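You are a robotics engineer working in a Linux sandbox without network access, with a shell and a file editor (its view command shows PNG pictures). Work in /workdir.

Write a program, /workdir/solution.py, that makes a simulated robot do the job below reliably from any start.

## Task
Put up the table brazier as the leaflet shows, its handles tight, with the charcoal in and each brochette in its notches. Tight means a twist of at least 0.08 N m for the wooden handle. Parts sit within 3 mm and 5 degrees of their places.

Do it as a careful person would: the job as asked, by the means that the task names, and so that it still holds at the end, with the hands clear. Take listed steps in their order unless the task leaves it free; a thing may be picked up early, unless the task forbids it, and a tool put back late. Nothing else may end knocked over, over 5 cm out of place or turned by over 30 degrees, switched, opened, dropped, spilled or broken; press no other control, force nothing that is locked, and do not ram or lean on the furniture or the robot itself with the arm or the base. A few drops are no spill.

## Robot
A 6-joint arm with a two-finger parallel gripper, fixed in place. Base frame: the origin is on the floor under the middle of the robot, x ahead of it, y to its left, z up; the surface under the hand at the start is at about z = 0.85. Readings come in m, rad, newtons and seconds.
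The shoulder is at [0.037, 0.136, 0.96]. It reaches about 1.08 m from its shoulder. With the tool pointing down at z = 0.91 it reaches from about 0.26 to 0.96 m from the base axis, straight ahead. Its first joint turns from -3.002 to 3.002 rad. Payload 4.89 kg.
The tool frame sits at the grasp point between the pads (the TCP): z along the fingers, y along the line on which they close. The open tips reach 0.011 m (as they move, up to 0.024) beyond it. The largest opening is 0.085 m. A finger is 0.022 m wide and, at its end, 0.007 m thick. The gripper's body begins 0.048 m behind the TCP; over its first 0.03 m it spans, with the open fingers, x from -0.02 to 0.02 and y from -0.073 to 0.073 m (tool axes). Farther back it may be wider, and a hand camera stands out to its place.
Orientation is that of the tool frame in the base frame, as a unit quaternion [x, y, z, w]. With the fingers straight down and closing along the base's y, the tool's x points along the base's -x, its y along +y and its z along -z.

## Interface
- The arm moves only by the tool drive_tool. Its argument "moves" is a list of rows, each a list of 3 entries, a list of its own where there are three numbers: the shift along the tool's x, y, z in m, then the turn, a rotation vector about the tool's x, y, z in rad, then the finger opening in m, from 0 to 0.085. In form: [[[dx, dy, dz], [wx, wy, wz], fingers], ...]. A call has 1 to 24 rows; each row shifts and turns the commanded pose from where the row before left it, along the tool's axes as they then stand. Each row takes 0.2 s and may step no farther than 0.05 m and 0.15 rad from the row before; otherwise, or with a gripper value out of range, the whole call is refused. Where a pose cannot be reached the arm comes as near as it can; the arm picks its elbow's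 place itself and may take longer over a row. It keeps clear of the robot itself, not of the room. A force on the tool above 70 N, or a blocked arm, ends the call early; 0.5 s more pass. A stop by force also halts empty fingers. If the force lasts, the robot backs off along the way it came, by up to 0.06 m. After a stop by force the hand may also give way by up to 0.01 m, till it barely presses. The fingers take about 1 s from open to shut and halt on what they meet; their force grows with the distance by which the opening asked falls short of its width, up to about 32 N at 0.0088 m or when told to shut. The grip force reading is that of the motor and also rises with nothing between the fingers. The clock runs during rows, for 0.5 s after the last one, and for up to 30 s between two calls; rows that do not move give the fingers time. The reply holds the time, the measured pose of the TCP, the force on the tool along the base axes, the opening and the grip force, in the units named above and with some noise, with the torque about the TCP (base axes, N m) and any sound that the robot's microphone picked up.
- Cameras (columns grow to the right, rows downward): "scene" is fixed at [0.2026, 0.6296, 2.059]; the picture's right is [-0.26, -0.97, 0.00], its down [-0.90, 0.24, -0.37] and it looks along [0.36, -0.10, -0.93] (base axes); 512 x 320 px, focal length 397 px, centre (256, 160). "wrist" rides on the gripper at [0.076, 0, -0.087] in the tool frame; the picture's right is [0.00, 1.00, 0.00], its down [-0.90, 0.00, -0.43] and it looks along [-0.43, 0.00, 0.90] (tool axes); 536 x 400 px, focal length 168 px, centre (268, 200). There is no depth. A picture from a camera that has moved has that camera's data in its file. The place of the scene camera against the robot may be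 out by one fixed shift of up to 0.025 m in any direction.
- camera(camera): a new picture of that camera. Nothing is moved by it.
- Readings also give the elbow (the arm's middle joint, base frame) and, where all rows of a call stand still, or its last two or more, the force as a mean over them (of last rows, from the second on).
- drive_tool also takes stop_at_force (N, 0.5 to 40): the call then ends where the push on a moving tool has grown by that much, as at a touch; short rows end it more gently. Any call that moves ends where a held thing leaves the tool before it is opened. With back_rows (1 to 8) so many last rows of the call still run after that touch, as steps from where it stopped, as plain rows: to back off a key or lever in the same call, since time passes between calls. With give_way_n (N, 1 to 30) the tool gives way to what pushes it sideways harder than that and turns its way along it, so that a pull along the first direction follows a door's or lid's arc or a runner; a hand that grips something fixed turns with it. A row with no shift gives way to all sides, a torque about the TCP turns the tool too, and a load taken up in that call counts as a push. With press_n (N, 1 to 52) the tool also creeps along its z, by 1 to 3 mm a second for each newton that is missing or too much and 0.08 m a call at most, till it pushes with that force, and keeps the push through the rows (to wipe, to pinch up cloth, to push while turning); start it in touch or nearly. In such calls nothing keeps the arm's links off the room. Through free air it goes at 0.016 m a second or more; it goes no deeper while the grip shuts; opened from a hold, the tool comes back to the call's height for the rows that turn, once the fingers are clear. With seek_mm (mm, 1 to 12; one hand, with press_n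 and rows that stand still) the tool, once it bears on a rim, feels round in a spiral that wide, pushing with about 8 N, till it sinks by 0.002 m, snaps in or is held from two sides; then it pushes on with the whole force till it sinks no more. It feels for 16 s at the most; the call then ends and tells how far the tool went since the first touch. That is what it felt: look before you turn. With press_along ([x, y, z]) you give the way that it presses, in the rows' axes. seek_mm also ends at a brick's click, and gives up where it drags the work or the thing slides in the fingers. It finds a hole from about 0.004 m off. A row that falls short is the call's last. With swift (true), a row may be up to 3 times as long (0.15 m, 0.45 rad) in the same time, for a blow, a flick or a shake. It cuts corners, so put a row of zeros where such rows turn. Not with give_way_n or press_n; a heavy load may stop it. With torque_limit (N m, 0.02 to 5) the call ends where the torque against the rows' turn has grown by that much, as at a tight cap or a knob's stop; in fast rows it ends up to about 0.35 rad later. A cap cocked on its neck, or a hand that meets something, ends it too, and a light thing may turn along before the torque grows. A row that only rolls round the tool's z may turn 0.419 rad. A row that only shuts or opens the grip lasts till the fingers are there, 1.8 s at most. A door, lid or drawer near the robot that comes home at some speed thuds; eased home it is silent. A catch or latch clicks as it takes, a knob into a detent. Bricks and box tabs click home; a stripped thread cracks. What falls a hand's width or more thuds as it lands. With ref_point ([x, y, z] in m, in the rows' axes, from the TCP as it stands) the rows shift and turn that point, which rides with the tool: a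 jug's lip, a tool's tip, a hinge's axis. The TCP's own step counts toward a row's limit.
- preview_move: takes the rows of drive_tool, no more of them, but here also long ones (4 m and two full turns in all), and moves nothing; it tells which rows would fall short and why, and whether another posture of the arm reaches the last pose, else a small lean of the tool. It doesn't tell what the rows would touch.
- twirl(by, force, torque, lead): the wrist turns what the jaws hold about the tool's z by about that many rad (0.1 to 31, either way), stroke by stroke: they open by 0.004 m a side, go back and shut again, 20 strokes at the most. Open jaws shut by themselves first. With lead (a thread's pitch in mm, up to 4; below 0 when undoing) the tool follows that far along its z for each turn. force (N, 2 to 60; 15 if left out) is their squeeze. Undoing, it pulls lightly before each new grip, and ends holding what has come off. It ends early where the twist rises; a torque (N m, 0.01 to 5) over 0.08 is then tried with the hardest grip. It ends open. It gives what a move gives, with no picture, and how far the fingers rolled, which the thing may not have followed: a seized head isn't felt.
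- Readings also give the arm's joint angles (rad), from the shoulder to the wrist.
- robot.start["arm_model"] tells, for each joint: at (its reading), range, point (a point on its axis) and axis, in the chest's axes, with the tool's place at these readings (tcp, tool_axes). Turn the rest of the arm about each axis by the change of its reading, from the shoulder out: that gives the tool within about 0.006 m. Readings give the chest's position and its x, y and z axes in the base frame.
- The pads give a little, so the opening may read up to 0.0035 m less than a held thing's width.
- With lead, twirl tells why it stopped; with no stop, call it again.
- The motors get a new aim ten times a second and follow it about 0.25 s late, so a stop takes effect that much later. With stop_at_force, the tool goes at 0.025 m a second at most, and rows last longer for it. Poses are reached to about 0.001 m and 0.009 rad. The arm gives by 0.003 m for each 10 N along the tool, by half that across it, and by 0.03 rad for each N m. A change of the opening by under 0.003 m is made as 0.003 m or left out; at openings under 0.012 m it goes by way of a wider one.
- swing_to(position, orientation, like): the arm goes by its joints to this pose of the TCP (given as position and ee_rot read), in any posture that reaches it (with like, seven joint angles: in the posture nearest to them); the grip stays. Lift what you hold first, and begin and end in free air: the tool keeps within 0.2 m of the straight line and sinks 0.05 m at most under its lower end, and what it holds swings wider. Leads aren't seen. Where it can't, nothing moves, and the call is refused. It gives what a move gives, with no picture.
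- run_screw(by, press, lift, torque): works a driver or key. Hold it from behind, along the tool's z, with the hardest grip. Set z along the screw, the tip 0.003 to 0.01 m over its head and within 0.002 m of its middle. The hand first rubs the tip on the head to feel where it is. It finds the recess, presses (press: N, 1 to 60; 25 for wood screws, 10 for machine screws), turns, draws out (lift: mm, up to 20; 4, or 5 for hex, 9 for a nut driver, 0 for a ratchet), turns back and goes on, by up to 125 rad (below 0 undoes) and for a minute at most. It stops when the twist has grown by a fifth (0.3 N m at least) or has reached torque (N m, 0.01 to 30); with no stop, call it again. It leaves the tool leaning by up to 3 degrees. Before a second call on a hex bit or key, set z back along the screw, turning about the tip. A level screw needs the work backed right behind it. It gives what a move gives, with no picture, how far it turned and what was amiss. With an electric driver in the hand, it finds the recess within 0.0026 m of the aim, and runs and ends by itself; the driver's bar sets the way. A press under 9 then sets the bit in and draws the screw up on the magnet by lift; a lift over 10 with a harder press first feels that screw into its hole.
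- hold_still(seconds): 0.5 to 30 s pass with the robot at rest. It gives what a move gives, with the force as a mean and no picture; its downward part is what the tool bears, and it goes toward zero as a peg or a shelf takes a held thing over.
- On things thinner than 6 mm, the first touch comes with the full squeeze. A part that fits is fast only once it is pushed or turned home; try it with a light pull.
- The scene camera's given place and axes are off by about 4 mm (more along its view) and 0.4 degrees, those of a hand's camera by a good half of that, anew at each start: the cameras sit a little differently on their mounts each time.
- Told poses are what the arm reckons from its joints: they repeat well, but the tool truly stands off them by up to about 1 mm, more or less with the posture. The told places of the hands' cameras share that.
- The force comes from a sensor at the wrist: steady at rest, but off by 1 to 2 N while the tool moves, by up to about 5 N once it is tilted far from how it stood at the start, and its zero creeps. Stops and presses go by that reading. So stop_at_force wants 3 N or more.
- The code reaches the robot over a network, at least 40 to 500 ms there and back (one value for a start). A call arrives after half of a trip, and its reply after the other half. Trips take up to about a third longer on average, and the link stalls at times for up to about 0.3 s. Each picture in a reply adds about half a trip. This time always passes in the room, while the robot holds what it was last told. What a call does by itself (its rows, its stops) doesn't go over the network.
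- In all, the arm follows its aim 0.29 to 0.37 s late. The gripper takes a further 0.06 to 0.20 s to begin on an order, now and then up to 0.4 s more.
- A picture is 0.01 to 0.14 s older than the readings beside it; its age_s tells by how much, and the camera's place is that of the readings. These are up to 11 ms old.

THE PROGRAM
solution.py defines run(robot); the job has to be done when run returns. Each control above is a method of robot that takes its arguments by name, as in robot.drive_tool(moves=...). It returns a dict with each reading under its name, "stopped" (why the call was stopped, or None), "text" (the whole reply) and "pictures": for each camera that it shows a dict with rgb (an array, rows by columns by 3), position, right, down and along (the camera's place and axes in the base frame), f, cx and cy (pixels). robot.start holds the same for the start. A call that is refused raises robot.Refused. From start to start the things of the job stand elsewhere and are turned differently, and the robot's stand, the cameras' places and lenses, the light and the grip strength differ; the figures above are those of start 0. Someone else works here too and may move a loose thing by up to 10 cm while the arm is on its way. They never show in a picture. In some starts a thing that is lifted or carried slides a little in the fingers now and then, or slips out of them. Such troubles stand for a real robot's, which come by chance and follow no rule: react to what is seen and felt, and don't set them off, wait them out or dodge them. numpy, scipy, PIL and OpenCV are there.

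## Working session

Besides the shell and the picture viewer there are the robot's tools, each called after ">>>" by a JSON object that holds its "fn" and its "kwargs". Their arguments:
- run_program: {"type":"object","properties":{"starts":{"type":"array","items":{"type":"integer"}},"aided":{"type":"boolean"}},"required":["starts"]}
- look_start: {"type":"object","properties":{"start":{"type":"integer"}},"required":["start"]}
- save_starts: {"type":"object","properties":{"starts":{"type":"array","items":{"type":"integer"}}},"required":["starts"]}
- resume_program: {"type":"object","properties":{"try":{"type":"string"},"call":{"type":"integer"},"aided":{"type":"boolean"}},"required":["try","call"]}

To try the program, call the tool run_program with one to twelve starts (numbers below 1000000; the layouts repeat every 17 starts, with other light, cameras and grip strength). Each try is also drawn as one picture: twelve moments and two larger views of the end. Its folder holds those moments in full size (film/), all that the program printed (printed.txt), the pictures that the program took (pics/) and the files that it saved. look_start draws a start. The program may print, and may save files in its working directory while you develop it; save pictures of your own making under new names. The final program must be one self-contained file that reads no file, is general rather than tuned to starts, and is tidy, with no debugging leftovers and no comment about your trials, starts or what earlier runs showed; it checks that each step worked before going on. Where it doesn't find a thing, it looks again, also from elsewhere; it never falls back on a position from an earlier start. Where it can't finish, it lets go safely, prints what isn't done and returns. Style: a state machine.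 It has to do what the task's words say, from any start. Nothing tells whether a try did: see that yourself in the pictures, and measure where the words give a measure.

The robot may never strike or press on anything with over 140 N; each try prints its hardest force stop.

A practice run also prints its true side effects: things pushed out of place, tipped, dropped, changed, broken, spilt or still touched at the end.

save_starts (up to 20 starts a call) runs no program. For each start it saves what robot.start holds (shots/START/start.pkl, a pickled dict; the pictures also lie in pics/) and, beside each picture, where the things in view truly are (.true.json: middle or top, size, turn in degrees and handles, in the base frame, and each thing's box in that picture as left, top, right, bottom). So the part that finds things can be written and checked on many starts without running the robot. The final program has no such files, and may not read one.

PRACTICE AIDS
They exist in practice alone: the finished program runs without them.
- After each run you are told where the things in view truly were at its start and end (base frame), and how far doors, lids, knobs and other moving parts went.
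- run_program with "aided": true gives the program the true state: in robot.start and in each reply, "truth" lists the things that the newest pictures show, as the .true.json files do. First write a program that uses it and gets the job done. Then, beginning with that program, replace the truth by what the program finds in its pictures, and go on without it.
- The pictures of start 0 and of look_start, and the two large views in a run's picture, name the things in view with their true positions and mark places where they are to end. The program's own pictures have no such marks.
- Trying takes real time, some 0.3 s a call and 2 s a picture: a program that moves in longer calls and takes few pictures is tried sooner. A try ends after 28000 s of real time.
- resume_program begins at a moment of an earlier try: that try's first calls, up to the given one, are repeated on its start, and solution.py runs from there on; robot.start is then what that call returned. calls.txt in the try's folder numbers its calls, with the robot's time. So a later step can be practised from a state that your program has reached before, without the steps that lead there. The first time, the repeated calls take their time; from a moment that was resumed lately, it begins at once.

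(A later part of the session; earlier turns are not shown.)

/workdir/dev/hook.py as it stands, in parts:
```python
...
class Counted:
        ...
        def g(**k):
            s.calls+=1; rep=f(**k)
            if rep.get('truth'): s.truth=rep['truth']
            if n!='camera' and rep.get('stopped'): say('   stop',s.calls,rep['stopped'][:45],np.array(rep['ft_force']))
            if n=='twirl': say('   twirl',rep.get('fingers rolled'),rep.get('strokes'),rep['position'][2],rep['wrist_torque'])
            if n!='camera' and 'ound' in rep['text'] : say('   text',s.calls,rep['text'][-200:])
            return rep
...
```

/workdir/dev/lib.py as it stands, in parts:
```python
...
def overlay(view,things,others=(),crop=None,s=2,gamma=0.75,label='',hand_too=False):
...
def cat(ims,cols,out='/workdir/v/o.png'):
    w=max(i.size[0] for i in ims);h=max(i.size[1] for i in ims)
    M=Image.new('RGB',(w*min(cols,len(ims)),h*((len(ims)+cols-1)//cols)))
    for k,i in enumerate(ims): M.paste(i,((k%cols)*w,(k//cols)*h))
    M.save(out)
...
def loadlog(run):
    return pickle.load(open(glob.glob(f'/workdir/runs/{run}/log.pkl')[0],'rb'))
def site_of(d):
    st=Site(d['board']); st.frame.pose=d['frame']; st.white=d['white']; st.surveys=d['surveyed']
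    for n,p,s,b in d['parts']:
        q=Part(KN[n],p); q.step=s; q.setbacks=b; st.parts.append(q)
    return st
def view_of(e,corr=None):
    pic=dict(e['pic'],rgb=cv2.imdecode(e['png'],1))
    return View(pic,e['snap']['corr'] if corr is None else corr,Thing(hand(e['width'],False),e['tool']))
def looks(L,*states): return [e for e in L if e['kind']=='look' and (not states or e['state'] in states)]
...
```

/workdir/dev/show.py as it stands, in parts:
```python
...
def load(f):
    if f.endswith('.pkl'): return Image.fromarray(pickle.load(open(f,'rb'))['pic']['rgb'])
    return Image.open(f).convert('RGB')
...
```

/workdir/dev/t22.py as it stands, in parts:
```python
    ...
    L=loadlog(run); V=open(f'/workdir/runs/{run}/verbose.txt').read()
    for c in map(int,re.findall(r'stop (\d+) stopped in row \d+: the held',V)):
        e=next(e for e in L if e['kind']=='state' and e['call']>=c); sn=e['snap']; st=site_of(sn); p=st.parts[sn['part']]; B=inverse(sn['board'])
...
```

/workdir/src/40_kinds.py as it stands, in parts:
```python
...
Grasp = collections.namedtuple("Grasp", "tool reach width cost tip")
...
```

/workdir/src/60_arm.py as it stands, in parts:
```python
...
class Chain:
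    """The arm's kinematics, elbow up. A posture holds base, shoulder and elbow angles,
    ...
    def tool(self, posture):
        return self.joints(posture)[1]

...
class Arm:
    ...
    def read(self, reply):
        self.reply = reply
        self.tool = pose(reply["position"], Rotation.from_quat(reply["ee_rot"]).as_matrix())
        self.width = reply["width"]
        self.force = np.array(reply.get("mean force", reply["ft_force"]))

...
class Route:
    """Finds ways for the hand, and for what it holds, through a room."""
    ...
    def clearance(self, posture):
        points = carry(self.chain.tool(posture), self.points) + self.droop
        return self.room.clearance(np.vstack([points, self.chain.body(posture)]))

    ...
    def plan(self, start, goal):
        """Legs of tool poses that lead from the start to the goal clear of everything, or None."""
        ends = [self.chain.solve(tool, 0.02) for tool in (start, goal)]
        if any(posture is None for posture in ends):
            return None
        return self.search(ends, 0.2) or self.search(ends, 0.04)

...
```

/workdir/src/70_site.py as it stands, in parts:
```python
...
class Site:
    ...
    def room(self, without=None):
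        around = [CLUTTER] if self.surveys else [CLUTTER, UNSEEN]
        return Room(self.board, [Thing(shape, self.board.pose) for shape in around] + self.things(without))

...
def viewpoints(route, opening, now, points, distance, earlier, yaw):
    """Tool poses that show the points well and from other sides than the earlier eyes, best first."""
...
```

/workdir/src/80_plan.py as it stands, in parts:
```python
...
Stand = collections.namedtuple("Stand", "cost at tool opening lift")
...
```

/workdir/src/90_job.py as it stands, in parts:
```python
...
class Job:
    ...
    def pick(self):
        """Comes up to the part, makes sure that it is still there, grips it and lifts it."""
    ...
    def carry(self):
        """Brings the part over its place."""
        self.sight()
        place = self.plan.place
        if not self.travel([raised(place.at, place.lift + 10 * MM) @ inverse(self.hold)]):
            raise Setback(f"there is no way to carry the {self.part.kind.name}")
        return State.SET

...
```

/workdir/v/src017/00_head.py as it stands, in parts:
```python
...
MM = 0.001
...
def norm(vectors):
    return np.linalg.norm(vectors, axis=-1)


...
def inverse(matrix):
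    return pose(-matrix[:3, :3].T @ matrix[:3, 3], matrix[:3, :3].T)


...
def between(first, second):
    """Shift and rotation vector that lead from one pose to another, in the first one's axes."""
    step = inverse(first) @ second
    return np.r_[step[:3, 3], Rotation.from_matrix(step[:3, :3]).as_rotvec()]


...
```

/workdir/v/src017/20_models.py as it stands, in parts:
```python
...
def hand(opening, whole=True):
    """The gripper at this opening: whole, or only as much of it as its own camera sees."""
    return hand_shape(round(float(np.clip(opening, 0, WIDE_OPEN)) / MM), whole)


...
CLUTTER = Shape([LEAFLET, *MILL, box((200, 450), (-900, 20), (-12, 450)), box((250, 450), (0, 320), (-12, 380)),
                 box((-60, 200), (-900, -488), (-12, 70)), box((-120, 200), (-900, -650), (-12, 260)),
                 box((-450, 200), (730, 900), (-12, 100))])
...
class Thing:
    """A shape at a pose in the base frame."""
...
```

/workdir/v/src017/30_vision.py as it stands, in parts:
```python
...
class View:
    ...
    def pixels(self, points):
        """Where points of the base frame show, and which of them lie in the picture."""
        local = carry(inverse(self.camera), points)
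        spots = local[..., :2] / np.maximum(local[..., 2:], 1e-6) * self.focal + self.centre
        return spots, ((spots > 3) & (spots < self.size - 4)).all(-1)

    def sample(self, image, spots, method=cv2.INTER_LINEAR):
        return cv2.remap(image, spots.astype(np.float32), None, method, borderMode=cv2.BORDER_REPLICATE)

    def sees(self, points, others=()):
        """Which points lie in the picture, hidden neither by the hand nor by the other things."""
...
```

```bash
cd /workdir && sed -n '/step 7/,$p' runs/018_start6/verbose.txt | grep -v '!!' | sed 's/stopped in row//; s/the force on the tool chan//' | cut -c1-120 | head -24; cat > dev/t32.py <<'EOF'
exec(open('/workdir/dev/lib.py').read())
np.set_printoptions(precision=2)
L=loadlog('018_start6'); ch=Chain(pickle.load(open('/workdir/shots/6/start.pkl','rb')))
for e in [e for e in L if e['kind']=='state' and e['state']=='RECOVER'][:12:2]:
    d=e['snap']; st=site_of(d); p=st.parts[d['part']]; B=inverse(d['board']); pick=Stand(*d['plan'][2]); g=Grasp(*d['plan'][1]); room=st.room(p)
    P=carry(d['aim'],hand(pick.opening).skin); c=room.clearance(P[:,None]); k=np.argsort(c)[:1]
    print(e['call'],'w',g.width,pick.opening,'z',pick.tool[:3,2],'x',pick.tool[:3,0],'short',between(d['aim'],pick.tool)[:3]*1e3,'worst',c[k]*1e3,carry(B,P[k])*1e3)
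e=[e for e in looks(L,'PICK')][-1]; e2=looks(L,'EXAMINE')[-1]; ims=[overlay(view_of(x),[Thing(CLUTTER,x['snap']['board']),site_of(x['snap']).parts[x['snap']['part']]],s=1.3) for x in (e,e2)]; cat(ims,2)
L=loadlog('018_start1'); ch=Chain(pickle.load(open('/workdir/shots/1/start.pkl','rb')))
e=[e for e in L if e['kind']=='state' and e['state']=='EXAMINE'][-1]; d=e['snap']; st=site_of(d); p=st.parts[d['part']]
r=Route(ch,st.room(),.085); pts=carry(p.pose,p.shape.skin); T=viewpoints(r,.085,d['aim'],pts[::4],.142,[],None); print(p.middle-d['board'][:3,3],[(t[:3,3]-d['board'][:3,3],bool(r.plan(d['aim'],t))) for t in T])
EOF
python3 dev/t32.py
```

```text
228 step 7 briquette [146.4 267.7   2. ] tilt 89 merit 0.80 plan 12.7 lean 20 final 0 err [-0.5 -0.4  0.1] t90 t 1322
   stop 232  15:  [-0.1  1.1  1.1]
237 step 7 briquette [146.7 267.8   2.2] tilt 89 merit 0.80 plan 14.3 lean 20 final 0 err [-0.2 -0.3  0.2] t90 t 1388
   stop 240  15:  [-0.8  1.3  1.5]
245 step 7 briquette [146.3 267.9   2.7] tilt 89 merit 0.80 plan 13.3 lean 20 final 0 err [-0.6 -0.2  0.7] t90 t 1439
   stop 251  15:  [-0.9  0.3  2.6]
survey 293 [] [591.4 315.3 892.4] t 1640
297 step 7 briquette [146.5 267.7   2.1] tilt 89 merit 0.79 plan 13.0 lean 20 final 0 err [-0.4 -0.3  0.2] t90 t 1665
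   stop 301  14:  [-0.6  1.1  1.3]
306 step 7 briquette [146.7 267.8   2.5] tilt 89 merit 0.79 plan 12.3 lean 20 final 0 err [-0.2 -0.2  0.5] t90 t 1719
   stop 310  15:  [-0.4  0.4  2.2]
316 step 7 briquette [146.5 267.7   2. ] tilt 89 merit 0.81 plan 13.4 lean 21 final 0 err [-0.4 -0.4 -0. ] t90 t 1779
   stop 320  15:  [0.3 1.2 1.8]
survey 363 [] [591.4 315.3 892.4] t 1964
368 step 7 briquette [146.8 267.6   1.8] tilt 89 merit 0.83 plan 14.4 lean 20 final 0 err [-0.1 -0.4 -0.2] t90 t 2004
   stop 373  14:  [-0.4  1.2  0.7]
381 step 7 briquette [146.4 267.8   2. ] tilt 89 merit 0.81 plan 13.8 lean 20 final 0 err [-0.5 -0.3  0.1] t90 t 2083
   stop 385  15:  [0.5 1.3 1.6]
393 step 7 briquette [146.5 267.6   2.1] tilt 89 merit 0.81 plan 14.1 lean 20 final 0 err [-0.4 -0.5  0.1] t90 t 2156
   stop 396  15:  [0.6 0.8 1.6]
survey 420 [('chicken brochette', 1)] [591.4 315.3 892.4] t 2274
426 step 7 briquette [146.5 267.8   2.3] tilt 89 merit 0.80 plan 13.8 lean 20 final 0 err [-0.4 -0.3  0.3] t90 t 2326
   stop 431  15:  [-0.3  1.7  1.3]
436 step 7 briquette [146.5 267.8   1.8] tilt 89 merit 0.80 plan 15.4 lean 20 final 0 err [-0.4 -0.3 -0.2] t90 t 2388
232 w 0.0305 0.0445 z [ 0.35 -0.05 -0.94] x [-0.41 -0.91 -0.1 ] short [ 0.65  0.42 10.06] worst [6.] [[115.27 273.91   5.72]]
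251 w 0.0305 0.0445 z [ 0.35 -0.05 -0.93] x [0.41 0.9  0.11] short [ 0.11 -0.36  9.92] worst [3.] [[168.54 226.27 108.94]]
310 w 0.0305 0.0445 z [ 0.35 -0.09 -0.93] x [0.41 0.91 0.07] short [ 0.02 -0.39  9.99] worst [5.92] [[115.14 273.66   5.92]]
373 w 0.0305 0.0445 z [ 0.35 -0.07 -0.93] x [0.41 0.91 0.09] short [-0.31 -0.38 10.68] worst [5.88] [[115.21 273.82   5.88]]
396 w 0.0305 0.0445 z [ 0.34 -0.1  -0.93] x [-0.41 -0.91 -0.06] short [ 0.41  0.9  10.35] worst [6.] [[119.15 284.26   5.59]]
440 w 0.0305 0.0445 z [ 0.35 -0.08 -0.93] x [0.41 0.91 0.08] short [ 0.01 -0.55 10.84] worst [5.96] [[114.92 273.53   5.96]]
[0.13 0.05 0.  ] []
```

View /workdir/v/o.png

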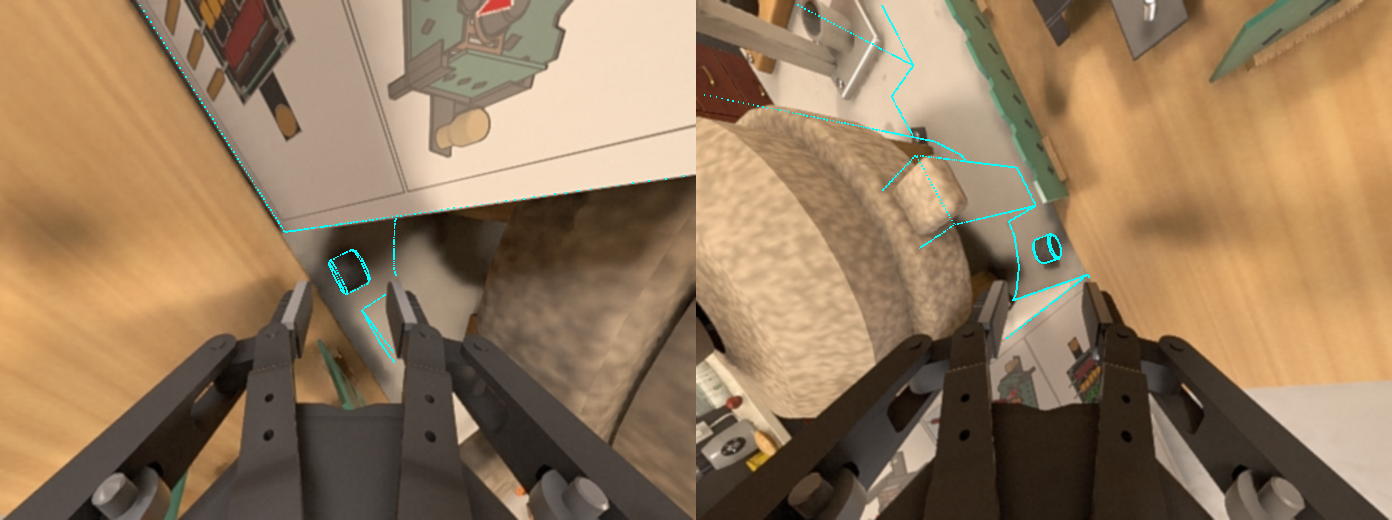

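```bash
cd /workdir && cat > dev/t33.py <<'EOF'
exec(open('/workdir/dev/lib.py').read())
L=loadlog('018_start6'); ims=[]
E=[e for e in looks(L,'SURVEY','EXAMINE') if e['snap']]
def rect(e,z):
    v=view_of(e); B=e['snap']['board']; xs=np.arange(330,90,-.6)*MM; ys=np.arange(350,100,-.6)*MM
    P=np.stack(np.meshgrid(xs,ys,[z],indexing='ij'),-1)[:,:,0]; im=v.sample(v.image,v.pixels(carry(B,P))[0])
    I=Image.fromarray((255*(np.clip(im,0,255)/255)**.7).astype('u1')); d=ImageDraw.Draw(I)
    def px(x,y): return ((350-y)/.6,(330-x)/.6)
    for x in range(100,330,20):
        for y in range(120,350,20): u=px(x,y); d.rectangle([u[0]-.6,u[1]-.6,u[0]+.6,u[1]+.6],fill='cyan' if x%100 or y%100 else 'red')
    d.line([px(330+150*math.cos(a),200+150*math.sin(a)) for a in np.linspace(0,7,99)],fill='yellow'); d.line([px(200,175),px(142,175),px(142,220),px(200,220)],fill='yellow')
    d.text((3,3),str(np.round(carry(inverse(B),v.eye)*1e3)),fill='red'); return I
def score(e,t): v=view_of(e); return norm(carry(inverse(e['snap']['board']),v.eye)-t)+(not v.sees(carry(e['snap']['board'],[(.17,.2,.1),(.15,.22,.1),(.18,.26,.1)])).all())
for t in ((.17,.2,.3),(.1,.35,.2),(0.0,.2,.2)):
    e=min(E,key=lambda e:score(e,t)); ims.append(rect(e,.1))
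cat(ims,3)
EOF
python3 dev/t33.py
```

```text
(no output)
```

View /workdir/v/o.png

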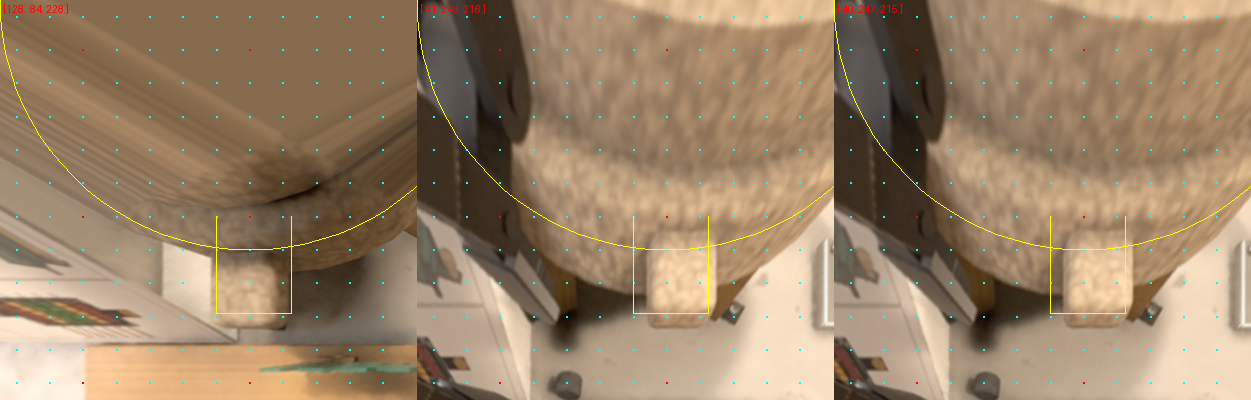

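```bash
cd /workdir; wc -l src/*.py; cat src/00_head.py src/10_shape.py src/20_models.py
```

```text
   90 src/00_head.py
  109 src/10_shape.py
  111 src/20_models.py
  134 src/30_vision.py
  198 src/40_kinds.py
   76 src/50_room.py
  146 src/55_search.py
  214 src/60_arm.py
  252 src/70_site.py
  138 src/80_plan.py
  367 src/90_job.py
 1835 total
"""Puts up the table brazier: pan, grate, charcoal, end plates, sides, handles, brochettes.

Every part has a small solid model. Its edges are fitted to pictures of the hand camera:
on the table before it is taken, in the fingers before it is set down, and in its place
afterwards. Grasps and paths are chosen against a height map of all that has been seen.
Lengths are in metres, but the solids of the models are written in millimetres.
"""
import collections
import dataclasses
import enum
import functools
import itertools
import math

import cv2
import numpy as np
from scipy.linalg import block_diag
from scipy.spatial import ConvexHull
from scipy.spatial.transform import Rotation

MM = 0.001
DEG = math.pi / 180
EX, EY, EZ = np.eye(3)
HOME = np.eye(4)


# ---------------------------------------------------------------- poses (4 x 4 matrices)

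def norm(vectors):
    return np.linalg.norm(vectors, axis=-1)


def unit(vectors):
    vectors = np.asarray(vectors, float)
    return vectors / np.maximum(norm(vectors), 1e-12)[..., None]


def pose(position=(0, 0, 0), axes=None):
    matrix = np.eye(4)
    matrix[:3, 3] = position
    if axes is not None:
        matrix[:3, :3] = axes
    return matrix


def shift(x=0.0, y=0.0, z=0.0):
    return pose((x, y, z))


def nudge(twist):
    """The pose made of a shift and a rotation vector."""
    return pose(twist[:3], cv2.Rodrigues(np.array(twist[3:], float))[0])


def turn(axis, angle):
    return nudge((0, 0, 0, *(unit(axis) * angle)))


def inverse(matrix):
    return pose(-matrix[:3, :3].T @ matrix[:3, 3], matrix[:3, :3].T)


def carry(matrix, points):
    return np.asarray(points) @ matrix[:3, :3].T + matrix[:3, 3]


def between(first, second):
    """Shift and rotation vector that lead from one pose to another, in the first one's axes."""
    step = inverse(first) @ second
    return np.r_[step[:3, 3], Rotation.from_matrix(step[:3, :3]).as_rotvec()]


def blend(first, second, share):
    return first @ nudge(share * between(first, second))


def raised(matrix, height):
    return shift(z=height) @ matrix


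def angle_between(first, second):
    return math.acos(np.clip(unit(first) @ unit(second), -1, 1))


def spins(count):
    """Evenly spread turns about z."""
    return [turn(EZ, 2 * math.pi * k / count) for k in range(count)]


DOWNWARD = turn(EY, math.pi)


# ---------------------------------------------------------------- solid models

def box(xs, ys, zs):
    """Corner points of a box given by its ranges in millimetres."""
    return np.array(list(itertools.product(xs, ys, zs)), float) * MM


def lathe(profile, centre=(0, 0), sides=24):
    """Points of a convex body of revolution about z; profile holds (radius, z) in millimetres."""
    angles = np.arange(sides) * 2 * math.pi / sides
    return np.array([(centre[0] + r * math.cos(a), centre[1] + r * math.sin(a), z)
                     for r, z in profile for a in angles]) * MM


def hull(*solids):
    return np.vstack(solids)


def mirrored(solids, xs=(1, -1), ys=(1, -1)):
    return [points * (sx, sy, 1) for sx in xs for sy in ys for points in solids]


class Shape:
    """A rigid thing made of convex solids; marks are closed lines on it, each with its normal."""

    def __init__(self, solids, marks=()):
        self.solids = list(solids)
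        self.marks = list(marks)
        self.hulls = [ConvexHull(points) for points in self.solids]
        self.planes = [np.unique(solid.equations.round(7), axis=0) for solid in self.hulls]
        self.bounds = [(points.mean(0), norm(points - points.mean(0)).max()) for points in self.solids]
        self.corners = np.vstack(self.solids)
        self.middle = (self.corners.min(0) + self.corners.max(0)) / 2
        self.radius = norm(self.corners - self.middle).max()

    def edges(self):
        """Points along all edges: place, direction, the normals of both faces, and if it is sharp."""
        lines = []
        for points, solid in zip(self.solids, self.hulls):
            for face, neighbours in enumerate(solid.neighbors):
                for k, other in enumerate(neighbours):
                    one, two = solid.equations[face, :3], solid.equations[other, :3]
                    if other > face and one @ two < 0.9999:
                        lines.append((*points[np.delete(solid.simplices[face], k)], one, two, one @ two < 0.8))
        for line, normal in self.marks:
            lines += [(a, b, normal, normal, True) for a, b in zip(line, np.roll(line, -1, axis=0))]
        rows = []
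        for a, b, one, two, sharp in lines:
            count = round(norm(b - a) / (2 * MM) + 0.2)
            rows += [(*(a + (i + 0.5) / count * (b - a)), *unit(b - a), *one, *two, sharp) for i in range(count)]
        rows = np.array(rows)
        points, one, two = rows[:, :3], rows[:, 6:9], rows[:, 9:12]
        sunk = points - 0.05 * MM * unit(one + two)
        rows = rows[(self.depth(sunk + 0.15 * MM * one) < 0) & (self.depth(sunk + 0.15 * MM * two) < 0)]
        return rows[:, :3], rows[:, 3:6], rows[:, 6:9], rows[:, 9:12], rows[:, 12] > 0

    def skin(self):
        """Points spread over the surface, the closer the smaller a solid is."""
        found = []
        for points, solid, (_, radius) in zip(self.solids, self.hulls, self.bounds):
            spacing = np.clip(radius / 4, 4 * MM, 9 * MM)
            spread = [points]
            for a, b, c in points[solid.simplices]:
                n = math.ceil(max(norm(b - a), norm(c - a), norm(c - b)) / spacing * 1.5)
                spread.append([a + (b - a) * i / n + (c - a) * j / n for i in range(n + 1) for j in range(n + 1 - i)])
            spread = np.vstack(spread)
            first = np.unique(np.floor(spread / spacing), axis=0, return_index=True)[1]
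            found.append(spread[np.union1d(first, np.arange(len(points)))])
        found = np.vstack(found)
        return found[self.depth(found) < 0.5 * MM]

    def depth(self, points):
        """How deep the points lie in the thing; below zero, about how far they are from it."""
        return np.max([-(points @ p[:, :3].T + p[:, 3]).max(1) for p in self.planes], axis=0)

    def hides(self, eye, points, margin=-0.05 * MM):
        """Which of the points the thing, grown by the margin, hides from the eye."""
        rays = points - eye
        ways = unit(rays)
        hidden = np.zeros(len(points), bool)

        def passing(middle, radius):
            offset = middle - eye
            return offset @ offset - (ways @ offset) ** 2 < (radius + 2 * max(margin, 0)) ** 2

        if not passing(self.middle, self.radius).any():
            return hidden
        for planes, bound in zip(self.planes, self.bounds):
            near = np.flatnonzero(passing(*bound) & ~hidden)
            if len(near):
                slope = rays[near] @ planes[:, :3].T
                slope[np.abs(slope) < 1e-12] = 1e-12
                at = (margin - planes[:, :3] @ eye - planes[:, 3]) / slope
                enter, leave = np.where(slope < 0, at, 0).max(1), np.where(slope > 0, at, 1).min(1)
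                hidden[near] = np.maximum(enter, 0) < np.minimum(leave, 1)
        return hidden

    def shown(self, eye):
        """The edge points that show from the eye, their directions, and which of them are outline."""
        points, ways, one, two, sharp = self.edges
        first, second = (one * (eye - points)).sum(1) > 0, (two * (eye - points)).sum(1) > 0
        outline = first != second
        index = np.flatnonzero(outline | (first & second & sharp))
        index = index[~self.hides(eye, points[index])]
        return points[index], ways[index], outline[index]


# ---------------------------------------------------------------- the hand

WIDE_OPEN = 0.085
PAD_HALF_WIDTH = 11 * MM
CAMERA_MOUNT = pose((0.076, 0, -0.088), [(0, -0.9022, -0.4313), (1, 0, 0), (0, -0.4313, 0.9022)])


def fingertip(opening):
    """How far the tips reach beyond the TCP; the fingers swing on links as they open."""
    link = 57.15 * MM
    return 24.3 * MM - link + math.sqrt(link ** 2 - (opening / 2 - 5.5 * MM) ** 2)


@functools.cache
def hand_shape(millimetres, whole):
    y, tip = millimetres / 2, fingertip(millimetres * MM) / MM
    finger = [box((-11, 11), (y, y + 7.5), (tip - 37.5, tip)),
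              hull(box((-11, 11), (y + 2, y + 9), (tip - 17,)), box((-14, 14), (y + 1, y + 18), (tip - 36, tip - 48))),
              hull(box((-20, 20), (y + 1, y + 20), (tip - 39,)), box((-20, 20), (8, 72), (-60, -80)))]
    solids = mirrored(finger, xs=(1,)) + [box((-22, 22), (-40, 40), (-85, -48))]
    if whole:
        solids += [lathe([(42, -82), (42, -200)], sides=12), box((-62, -30), (-22, 22), (-122, -84)),
                   box((62, 102), (-15, 15), (-122, -80))]
    return Shape(solids)


def hand(opening, whole=True):
    """The gripper at this opening: whole, or only as much of it as its own camera sees."""
    return hand_shape(round(float(np.clip(opening, 0, WIDE_OPEN)) / MM), whole)


# ---------------------------------------------------------------- the board and what stands round it

TABLE_HEIGHT = 0.85
BOARD_THICKNESS = 12 * MM
BOARD = Shape([box((-120, 109), (-469, 469), (-12, 0))])
FITTINGS = Shape([box((x - 2, x + 2), (-460, -238), (0, 23)) for x in (-5, 96)]
                 + mirrored([box((-92, -44), (200, 216), (0, 11)), box((93, 108), (167, 215), (0, 11)),
                             box((93, 108), (25, 73), (0, 11))], xs=(1,)))
LEAFLET = hull(box((122, 450), (314, 756), (-12,)), box((269, 450), (314, 756), (256,)))
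MILL = [lathe([(150, -12), (150, 230)], (330, 200)), box((142, 200), (175, 220), (-12, 112))]
CLUTTER = Shape([LEAFLET, *MILL, box((200, 450), (-900, 20), (-12, 450)), box((250, 450), (0, 320), (-12, 380)),
                 box((-60, 200), (-900, -488), (-12, 70)), box((-120, 200), (-900, -650), (-12, 260)),
                 box((-450, 200), (730, 900), (-12, 100))])


# ---------------------------------------------------------------- the brazier's parts

FRAME_HEIGHT = 30 * MM
POST = [box((46.2, 55.8), (111.1, 120.4), (0, 42)), box((44.7, 55.8), (109.3, 120.4), (-30, -3)),
        box((54.5, 55.8), (101.1, 111.1), (0, 42)), box((44.5, 46.3), (101.1, 111.1), (0, 42)),
        box((36, 46.2), (119.5, 120.4), (0, 42)), box((36, 46.2), (109.5, 111.6), (0, 42))]
STUD = [box((-16, 16), (120.4, 175.5), (-3, 0)), lathe([(3.2, 0), (3.2, 14)], (0, 160), 12)]
FRAME = Shape([box((-55.8, 55.8), (-120.4, 120.4), (-3, 0))] + mirrored(POST) + mirrored(STUD, xs=(1,)))

PAN = Shape([box((-105, 105), (-42.5, 42.5), (0, 3))]
            + mirrored([box((-105, 105), (39.5, 42.5), (3, 16))], xs=(1,))
            + mirrored([box((102, 105), (-39.5, 39.5), (3, 16))], ys=(1,)))

RINGS = [(x, y) for y in (-23.5, 23.5) for x in (-68, 0, 68)]
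GRATE = Shape([box((-105, 105), (-42.5, 42.5), (0, 4)), box((-20, 20), (-2, 2), (4, 22))]
              + [lathe([(18.5, 4), (18.5, 8.5)], centre) for centre in RINGS],
              [(lathe([(15.5, 8.5)], centre, 32), EZ) for centre in RINGS])

BRIQUETTE = Shape([lathe([(12.6, -10.5), (14, -8.7), (14, 8.7), (12.6, 10.5)])])

HANDLE = Shape([lathe([(11, -26), (11, -10)]), lathe([(11, -10), (15, -2), (15, 17.3), (12.5, 20)])],
               [(lathe([(4.5, -26)], sides=12), -EZ)])

SKEWER = [lathe([(4.4, -113.3), (6.1, -108), (6.1, -65), (4.2, -60.3)], sides=16),
          lathe([(2, -60.3), (2, -42)], sides=8), lathe([(1.4, 42), (1.4, 63), (0.6, 68)], sides=8)]
SAUSAGE = Shape(SKEWER + [lathe([(3.5, -42), (10.2, -34.5), (10.2, 34.5), (3.5, 42)], sides=12)])
CUBES = Shape(SKEWER + [lathe([(8, -42.3), (10.5, -39.5), (10.5, 39.5), (8, 42.3)], sides=12)])

NOTCHES = (-85, -51, -17, 17, 51, 85)


def diamonds(count, pitch):
    corners = np.array([(-5, 1.5, 22), (0, 1.5, 30), (5, 1.5, 22), (0, 1.5, 14)])
    return [((corners * (1, side, 1) + ((k - (count - 1) / 2) * pitch, 0, 0)) * MM, side * EY)
            for k in range(count) for side in (1, -1)]


def teeth():
    def flanks(half_gap):
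        return zip([-109.5] + [x + half_gap for x in NOTCHES], [x - half_gap for x in NOTCHES] + [109.5])

    return [hull(box(foot, (-1.5, 1.5), (53.5,)), box(top, (-1.5, 1.5), (60,)))
            for foot, top in zip(flanks(2.7), flanks(8))]


END_PLATE = Shape([box((-44.5, 44.5), (-1.5, 1.5), (0, 60))], diamonds(3, 20))
SIDE = Shape([box((-109.5, 109.5), (-1.5, 1.5), (0, 53.5))] + teeth(), diamonds(9, 21))


class Thing:
    """A shape at a pose in the base frame."""

    def __init__(self, shape, at):
        self.shape = shape
        self.pose = at

    @property
    def middle(self):
        return carry(self.pose, self.shape.middle)

    def hides(self, eye, points, margin):
        back = inverse(self.pose)
        return self.shape.hides(carry(back, eye), carry(back, points), margin)
```

```bash
cd /workdir; cat src/30_vision.py src/40_kinds.py
```

```text
# ---------------------------------------------------------------- pictures and edge fits

class View:
    """A picture with its camera's pose, and the hand as it stood in it."""

    def __init__(self, picture, correction=HOME, gripper=None):
        axes = Rotation.from_matrix(np.array([picture[k] for k in ("right", "down", "along")]).T).as_matrix()
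        self.told = pose(picture["position"], axes)
        self.camera = self.told @ correction
        self.gripper = gripper
        self.focal = picture["f"]
        self.centre = np.array([picture["cx"], picture["cy"]]) - 0.5
        self.image = cv2.GaussianBlur(np.asarray(picture["rgb"], np.float32), (0, 0), 0.6)
        self.size = np.array(self.image.shape[1::-1])
        self.grain = np.percentile(norm(self.image[:, 1:] - self.image[:, :-1]), 40)

    @property
    def eye(self):
        return self.camera[:3, 3]

    def pixels(self, points):
        """Where points of the base frame show, and which of them lie in the picture."""
        local = carry(inverse(self.camera), points)
        spots = local[..., :2] / np.maximum(local[..., 2:], 1e-6) * self.focal + self.centre
        return spots, ((spots > 3) & (spots < self.size - 4)).all(-1)

    def sample(self, image, spots, method=cv2.INTER_LINEAR):
        return cv2.remap(image, spots.astype(np.float32), None, method, borderMode=cv2.BORDER_REPLICATE)

    def sees(self, points, others=()):
        """Which points lie in the picture, hidden neither by the hand nor by the other things."""
        free = self.pixels(points)[1]
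        blockers = [(thing, 0.3 * MM) for thing in others] + [(self.gripper, 0.8 * MM)] * bool(self.gripper)
        for thing, margin in blockers:
            if free.any():
                free[free] = ~thing.hides(self.eye, points[free], margin)
        return free

    def strength(self, contrast):
        """A contrast across an edge on a scale from 0 (grain) to 1 (plain edge)."""
        return np.clip((contrast - self.grain) / (12 + 2 * self.grain), 0, 1)

    def nearest_edges(self, spots, normals, reach):
        """How far along each normal the likeliest edge lies, in pixels, and how strong it is."""
        steps = np.arange(-reach - 1, reach + 1.01, 0.5)
        lines = spots[:, None] + steps[:, None] * normals[:, None]
        aside = normals[:, None, ::-1] * (-1, 1)
        profile = sum(self.sample(self.image, lines + k * aside, cv2.INTER_CUBIC) for k in (-1, 0, 1)) / 3
        slope = norm(profile[:, 2:] - profile[:, :-2])
        before, here, after = slope[:, :-2], slope[:, 1:-1], slope[:, 2:]
        merit = np.sqrt(here) * (here >= before) * (here >= after) * np.exp(-(steps[2:-2] / reach) ** 2)
        best = np.arange(len(spots)), merit.argmax(1)
        bend = np.minimum(before[best] - 2 * here[best] + after[best], -1e-6)
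        offsets = steps[2:-2][best[1]] + np.clip(0.25 * (before[best] - after[best]) / bend, -0.5, 0.5)
        return offsets, self.strength(here[best]) * (merit[best] > 0)


class Tracing:
    """The edges of a shape that show in one view, to be laid over the picture."""

    def __init__(self, shape, at, view, others):
        self.view = view
        points, ways, outline = shape.shown(carry(inverse(at), view.eye))
        free = view.sees(carry(at, points), others)
        self.points, self.ways, self.outline = points[free], ways[free], outline[free]
        self.share = free.mean() if len(free) else 0.0

    def compare(self, at, reach):
        """Offsets to the picture's edges, their weights, and how the offsets change with the points."""
        view = self.view
        relative = inverse(view.camera) @ at
        local = carry(relative, self.points)
        depth = np.maximum(local[:, 2:], 0.01)
        ways = self.ways @ relative[:3, :3].T
        along = (ways[:, :2] - local[:, :2] * ways[:, 2:] / depth) * view.focal / depth
        normals = unit(along)[:, ::-1] * (-1, 1)
        offsets, strengths = view.nearest_edges(local[:, :2] / depth * view.focal + view.centre, normals, reach)
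        lengths = np.minimum(norm(along) * 2 * MM, 2.5)
        pull = np.c_[normals, -(normals * local[:, :2]).sum(1) / depth[:, 0]] * view.focal / depth
        return offsets, strengths, lengths, pull, local, relative

    def support(self, at):
        """How much of the traced edges the picture bears out, and how long they are in pixels."""
        offsets, strengths, lengths = self.compare(at, 2)[:3]
        weights = lengths * np.where(self.outline, 1, 0.3)
        return weights @ (strengths * np.exp(-(offsets / 1.1) ** 2)) / weights.sum(), weights.sum()


def tracings(shape, at, views, others):
    traced = [Tracing(shape, at, view, others) for view in views]
    return [tracing for tracing in traced if len(tracing.points) >= 8]


def support(shape, at, views, others=()):
    """The share of a shape's edges that the views bear out."""
    results = np.array([tracing.support(at) for tracing in tracings(shape, at, views, others)]).reshape(-1, 2)
    return results[:, 0] @ results[:, 1] / (results[:, 1].sum() + 10)


def belief(shifts, turns, about=HOME):
    """How firmly a pose is held to its prior, from standard deviations in millimetres and degrees
    along the axes of a pivot, which is given in the pose's own axes."""
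    axes = about[:3, :3].T
    at_pivot = np.block([[axes, axes @ np.cross(np.eye(3), about[:3, 3]).T], [np.zeros((3, 3)), axes]])
    scaled = at_pivot / np.r_[np.broadcast_to(shifts, 3) * MM, np.broadcast_to(turns, 3) * DEG][:, None]
    return scaled.T @ scaled


def fit(shape, start, views, others, firmness, reaches=(5, 3, 2, 1.5), prior=None, recalibrate=False):
    """The pose near the start that lays the shape's edges on those of the views.

    With recalibrate, the camera's place on its mount is fitted too and the views are corrected.
    """
    at, prior = start, start if prior is None else prior
    stiffness = block_diag(firmness, belief(4, 0.5) if recalibrate else belief(1e-3, 1e-4))
    for reach in reaches:
        traced = tracings(shape, at, views, others)
        for _ in range(3 if traced else 0):
            remount = between(views[0].told, views[0].camera) * recalibrate
            matrix, vector = stiffness, -stiffness @ np.r_[between(prior, at), remount]
            for tracing in traced:
                offsets, strengths, lengths, pull, local, relative = tracing.compare(at, reach)
                own = pull @ relative[:3, :3]
                rows = np.c_[own, np.cross(tracing.points, own), -pull, -np.cross(local, pull)]
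                weights = strengths * lengths * np.where(tracing.outline, 0.3, 0.15) / (1 + (offsets / (0.35 * reach)) ** 2)
                matrix = matrix + rows.T @ (rows * weights[:, None])
                vector = vector + rows.T @ (weights * offsets)
            step = np.linalg.solve(matrix, vector)
            at = at @ nudge(step[:6])
            for view in views if recalibrate else ():
                view.camera = view.camera @ nudge(step[6:])
    return at


# ---------------------------------------------------------------- kinds of parts

# Colours as ranges of log(red / green), log(blue / green) and log(green), each less that of the table.
ANY = (-9, 9)
STEEL = ((-0.15, 0.08), (-0.07, 0.22), ANY)
SOOT = ((-0.08, 0.08), (-0.07, 0.14), (-9, -0.5))
RUST = ((0.13, 0.34), (-0.3, 0.02), (-9, -0.45))
ENAMEL = ((-9, -0.06), (-0.45, 0.05), ANY)
WOOD = ((0.17, 0.37), (-0.55, -0.22), ANY)
MINCE = ((0.35, 9), (-0.2, 0.05), ANY)
POULTRY = ((0.0, 0.37), (-9, -0.43), (-0.55, 9))
PEPPER = ((-9, -0.22), (-9, -0.33), ANY)

LYING = turn(EY, 90 * DEG)
TOP_TO_ROBOT = turn(EY, -90 * DEG)
ALONGSIDE = turn(EZ, 90 * DEG)
FLAT = turn(EX, 90 * DEG)

# The tool's pose against the part when it holds it, and when it has come up to it. These differ
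# only where the part is first tipped up on one finger; tip is then the turn that this gives it.
Grasp = collections.namedtuple("Grasp", "tool reach width cost tip")


@dataclasses.dataclass(eq=False)
class Kind:
    """What is known about one kind of part."""

    name: str
    count: int
    shape: Shape
    paint: list                 # points in it, each lot with the colour that shows there
    attitudes: list             # ways in which it may be found lying or standing
    twins: list                 # turns that leave it looking the same
    grasps: list
    homes: tuple = ()           # its holders on the board
    rests: tuple = ()           # lists of places to set it down for a new grip, the handiest list first
    round: bool = False
    squeeze: float = WIDE_OPEN  # by how much less than its width the fingers are asked to open
    snag: float = 11 * MM       # stopped this far above its seat, it has caught on something
    leeway: float = 1.8 * MM    # how far off its seat it may be left


def attitudes(rest, period=0, step=1):
    return [turn(EZ, yaw * DEG) @ rest for yaw in np.arange(0, max(period, step), step)]


def pinches(bite, width, leans, cost=0.0):
    """Grasps whose lowest fingertip corner stands at the bite's origin. The fingers come down the bite's
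    z and close along its y; they lean about that line, with the camera on either side."""
    tip = fingertip(width)
    for lean in leans:
        for side, half_turn in itertools.product((1, -1) if lean else (1,), spins(2)):
            angle = side * lean * DEG
            corner = carry(turn(EY, angle), (-side * PAD_HALF_WIDTH, 0, 0))
            tool = shift(-corner[0] * 0.7 * min(lean / 30, 1), 0, -corner[2]) @ turn(EY, angle) @ shift(z=-tip)
            yield Grasp(bite @ tool @ half_turn, bite @ tool @ half_turn, width, cost + lean / 30, None)


def spot(x, y, z, yaw=0):
    """A pose from millimetres and degrees."""
    return shift(x * MM, y * MM, z * MM) @ turn(EZ, yaw * DEG)


def from_above(x, y, z):
    return spot(x, y, z) @ DOWNWARD


def from_side(z, depth):
    """A bite square to the axis of a round part, reaching past that axis by the depth."""
    return shift(z=z * MM) @ inverse(LYING) @ from_above(0, 0, -depth)


def on_table(shape, attitude):
    """Places on the table in front of the board."""
    height = -BOARD_THICKNESS - carry(attitude, shape.corners)[:, 2].min()
    return [shift(x * MM, y * MM, height) @ attitude for x in range(-290, -160, 40) for y in range(-440, 441, 40)]


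def pan_grasps():
    for x in (0, -20, 20, -40, 40):
        yield from pinches(from_above(x, 41, 5.5), 3 * MM, (0, 10, 20, 30, 40), abs(x) / 40)
    for y in (0, -20, 20):
        yield from pinches(from_above(103.5, y, 5.5) @ turn(EZ, 90 * DEG), 3 * MM, (0, 15, 30, 40), 3 + abs(y) / 40)


def grate_grasps():
    yield from pinches(from_above(0, 0, 10.5), 4 * MM, (0, 10, 20, 30, 40))


def briquette_grasps():
    yield from pinches(from_above(0, 0, -3.5), 28 * MM, (0, 10, 20, 32, 45, 58))
    yield from pinches(from_above(0, 0, 2.5), 28 * MM, (0, 15), 2.5)
    yield from pinches(from_above(0, 0, -7), 28 * MM, (35, 45, 55), 2)
    for z, (depth, cost) in itertools.product((0, 5), ((6, 1), (3, 2.5))):
        yield from pinches(from_side(z, depth), 28 * MM, (0, 15, 30), cost + z / 4)
    for depth, cost in ((6, 2), (0, 2.5), (-4, 3.5)):
        yield from pinches(from_side(0, depth) @ ALONGSIDE, 21 * MM, (0, 15, 30, 45), cost)
    for yaw, width in ((10, 30.5), (22, 32.5), (35, 33), (50, 32.5), (62, 30.5)):
        for side in (1, -1):
            yield from pinches(from_side(0, 8) @ turn(EZ, side * yaw * DEG), width * MM, (0, 11, 22, 34, 46), 5)


def plate_grasps(offsets):
    """By the faces from above. A flat plate is taken by its edges, or, if its top edge juts out
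    over that of the board, scooped up with one finger under it."""
    for x in offsets:
        yield from pinches(from_above(x, 0, 42), 3 * MM, (0, 10, 20, 30, 40), abs(x) / 30)
        for face in spins(2):
            yield from pinches(face @ shift(x * MM, 0, 30 * MM) @ inverse(FLAT) @ from_above(0, 0, -2.2), 60 * MM, (0,), abs(x) / 30)
    top, tip = np.array([0, 0, 60 * MM]), turn(EX, -35 * DEG)
    for face, grasp in itertools.product(spins(2), pinches(from_above(0, 0, 52.5), 3 * MM, (0,))):
        reach = pose(top - carry(tip, top) + carry(tip, 6.1 * MM * EY) - 1 * MM * EZ) @ tip @ grasp.tool
        yield Grasp(face @ grasp.tool, face @ reach, 3 * MM, 0, face @ tip @ inverse(face))


def handle_grasps():
    yield from pinches(from_above(0, 0, -2), 30 * MM, (0, 3, 6, 35, 45, 55))
    yield from pinches(DOWNWARD @ from_above(0, 0, -15), 30 * MM, (35, 45, 55), 2)
    for z, (depth, cost) in itertools.product((6, 12, 18, 0, -4), ((7, 1), (4, 2), (2.2, 4))):
        yield from pinches(from_side(z, depth), 30 * MM, (0, 15, 30), cost + abs(z - 6) / 6)
    for depth, cost in ((7, 3), (1.5, 3.5)):
        yield from pinches(from_side(-3, depth) @ ALONGSIDE, 46 * MM, (0, 15, 30), cost)


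def brochette_grasps():
    for z, cost in ((-75, 0), (-86, 0.3), (-98, 0.8)):
        for depth, extra in ((7.5, 0), (4, 0.7)):
            yield from pinches(from_side(z, depth), 12 * MM, (0, 15, 30), cost + extra)


def brochette_kind(name, shape, colour):
    paint = [(box((0,), (0,), range(-34, 35, 17)), colour), (box((0,), (0,), (-104, -86, -68)), WOOD)]
    rack = tuple(spot(45.5, -252 - 39 * k, 16) @ LYING for k in range(6))
    return Kind(name, 2, shape, paint, attitudes(LYING, 360, 3), spins(24), list(brochette_grasps()),
                homes=rack, rests=(on_table(shape, LYING),), round=True, squeeze=4 * MM)


def plate_kind(name, shape, painted, holders, offsets):
    standing_or_flat = attitudes(HOME, 180, 3) + attitudes(FLAT, 360, 4)
    paint = [(box(painted, (0,), (36, 48)), ENAMEL)]
    jutting = [spot(-78, y, 1.5, -90) @ FLAT for y in range(-400, 401, 40)]
    return Kind(name, 2, shape, paint, standing_or_flat, spins(2), list(plate_grasps(offsets)),
                homes=tuple(holders), rests=(jutting,), squeeze=6 * MM)


ASH_PAN = Kind("ash pan", 1, PAN, [(box((-85, -40, 0, 40, 85), (-25, 25), (3,)), STEEL)],
               attitudes(HOME, 180, 3), spins(2), list(pan_grasps()), rests=(on_table(PAN, ALONGSIDE),))
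FIRE_GRATE = Kind("grate", 1, GRATE, [(box((-100, -68, -34, 0, 34, 68, 100), (-39, 0, 39), (4,)), RUST)],
                  attitudes(HOME, 180, 3), spins(2), list(grate_grasps()), rests=(on_table(GRATE, ALONGSIDE),),
                  leeway=1.2 * MM)
CHARCOAL = Kind("briquette", 6, BRIQUETTE, [(box((-6, 6), (-6, 6), (-4, 4)), SOOT)],
                attitudes(HOME) + attitudes(LYING, 180, 15), spins(24) + [spin @ DOWNWARD for spin in spins(24)],
                list(briquette_grasps()), rests=(on_table(BRIQUETTE, HOME), on_table(BRIQUETTE, TOP_TO_ROBOT)),
                round=True, squeeze=4.5 * MM, snag=2.2 * MM, leeway=2.4 * MM)
END = plate_kind("end plate", END_PLATE, (-34, -12, 12, 34), [spot(-68, y, 0) for y in (-208, 208)], (0, -15, 15))
NOTCHED_SIDE = plate_kind("notched side", SIDE, (-98, -60, -20, 20, 60, 98),
                          [spot(100.5, y, 0, 90) for y in (-120, 120)], (0, -34, 34, -68, 68))
KNOB = Kind("handle", 2, HANDLE, [(box((-5, 5), (-5, 5), (-18, 12)), WOOD)],
            [HOME, DOWNWARD] + attitudes(LYING, 360, 12), spins(24), list(handle_grasps()),
            rests=(on_table(HANDLE, HOME), on_table(HANDLE, TOP_TO_ROBOT)), round=True, leeway=2.4 * MM)
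KEFTA = brochette_kind("kefta brochette", SAUSAGE, MINCE)
CHICKEN = brochette_kind("chicken brochette", CUBES, POULTRY)
PEPPERS = brochette_kind("pepper brochette", CUBES, PEPPER)
BROCHETTES = (KEFTA, PEPPERS, CHICKEN)
KINDS = (NOTCHED_SIDE, END, *BROCHETTES, FIRE_GRATE, ASH_PAN, CHARCOAL, KNOB)

# The leaflet's steps: a kind of part and its seat in the frame's axes.
Step = collections.namedtuple("Step", "kind seat")
STEPS = ([Step(ASH_PAN, spot(0, 0, 0, 90)), Step(FIRE_GRATE, spot(0, 0, 16, 90))]
         + [Step(CHARCOAL, spot(-y, x, 30.5)) for x, y in RINGS]
         + [Step(END, spot(0, y, 0)) for y in (115.5, -115.5)]
         + [Step(NOTCHED_SIDE, spot(x, 0, 0, 90)) for x in (50.5, -50.5)]
         + [Step(KNOB, spot(0, y, 26)) for y in (160, -160)]
         + [Step(kind, spot(0, y, 55.3) @ LYING)
            for kind, y in zip((KEFTA, CHICKEN, PEPPERS, PEPPERS, CHICKEN, KEFTA), NOTCHES)])


class Part(Thing):
    """A loose part; step is the number of the step that it has been set in place for, if any."""

    def __init__(self, kind, at):
        super().__init__(kind.shape, at)
        self.kind = kind
        self.step = None
        self.setbacks = 0

    def tilt(self, place):
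        """The angle between the part's axis and that of a place."""
        return min(angle_between((self.pose @ twin)[:3, 2], place[:3, 2]) for twin in self.kind.twins)

    def misfit(self, place):
        """By how far and by what angle the part is off a place, whichever way round it may sit."""
        distance = norm(self.middle - carry(place, self.shape.middle))
        if self.kind.round:
            return distance, self.tilt(place)
        return distance, min(norm(between(self.pose @ twin, place)[3:]) for twin in self.kind.twins)
```

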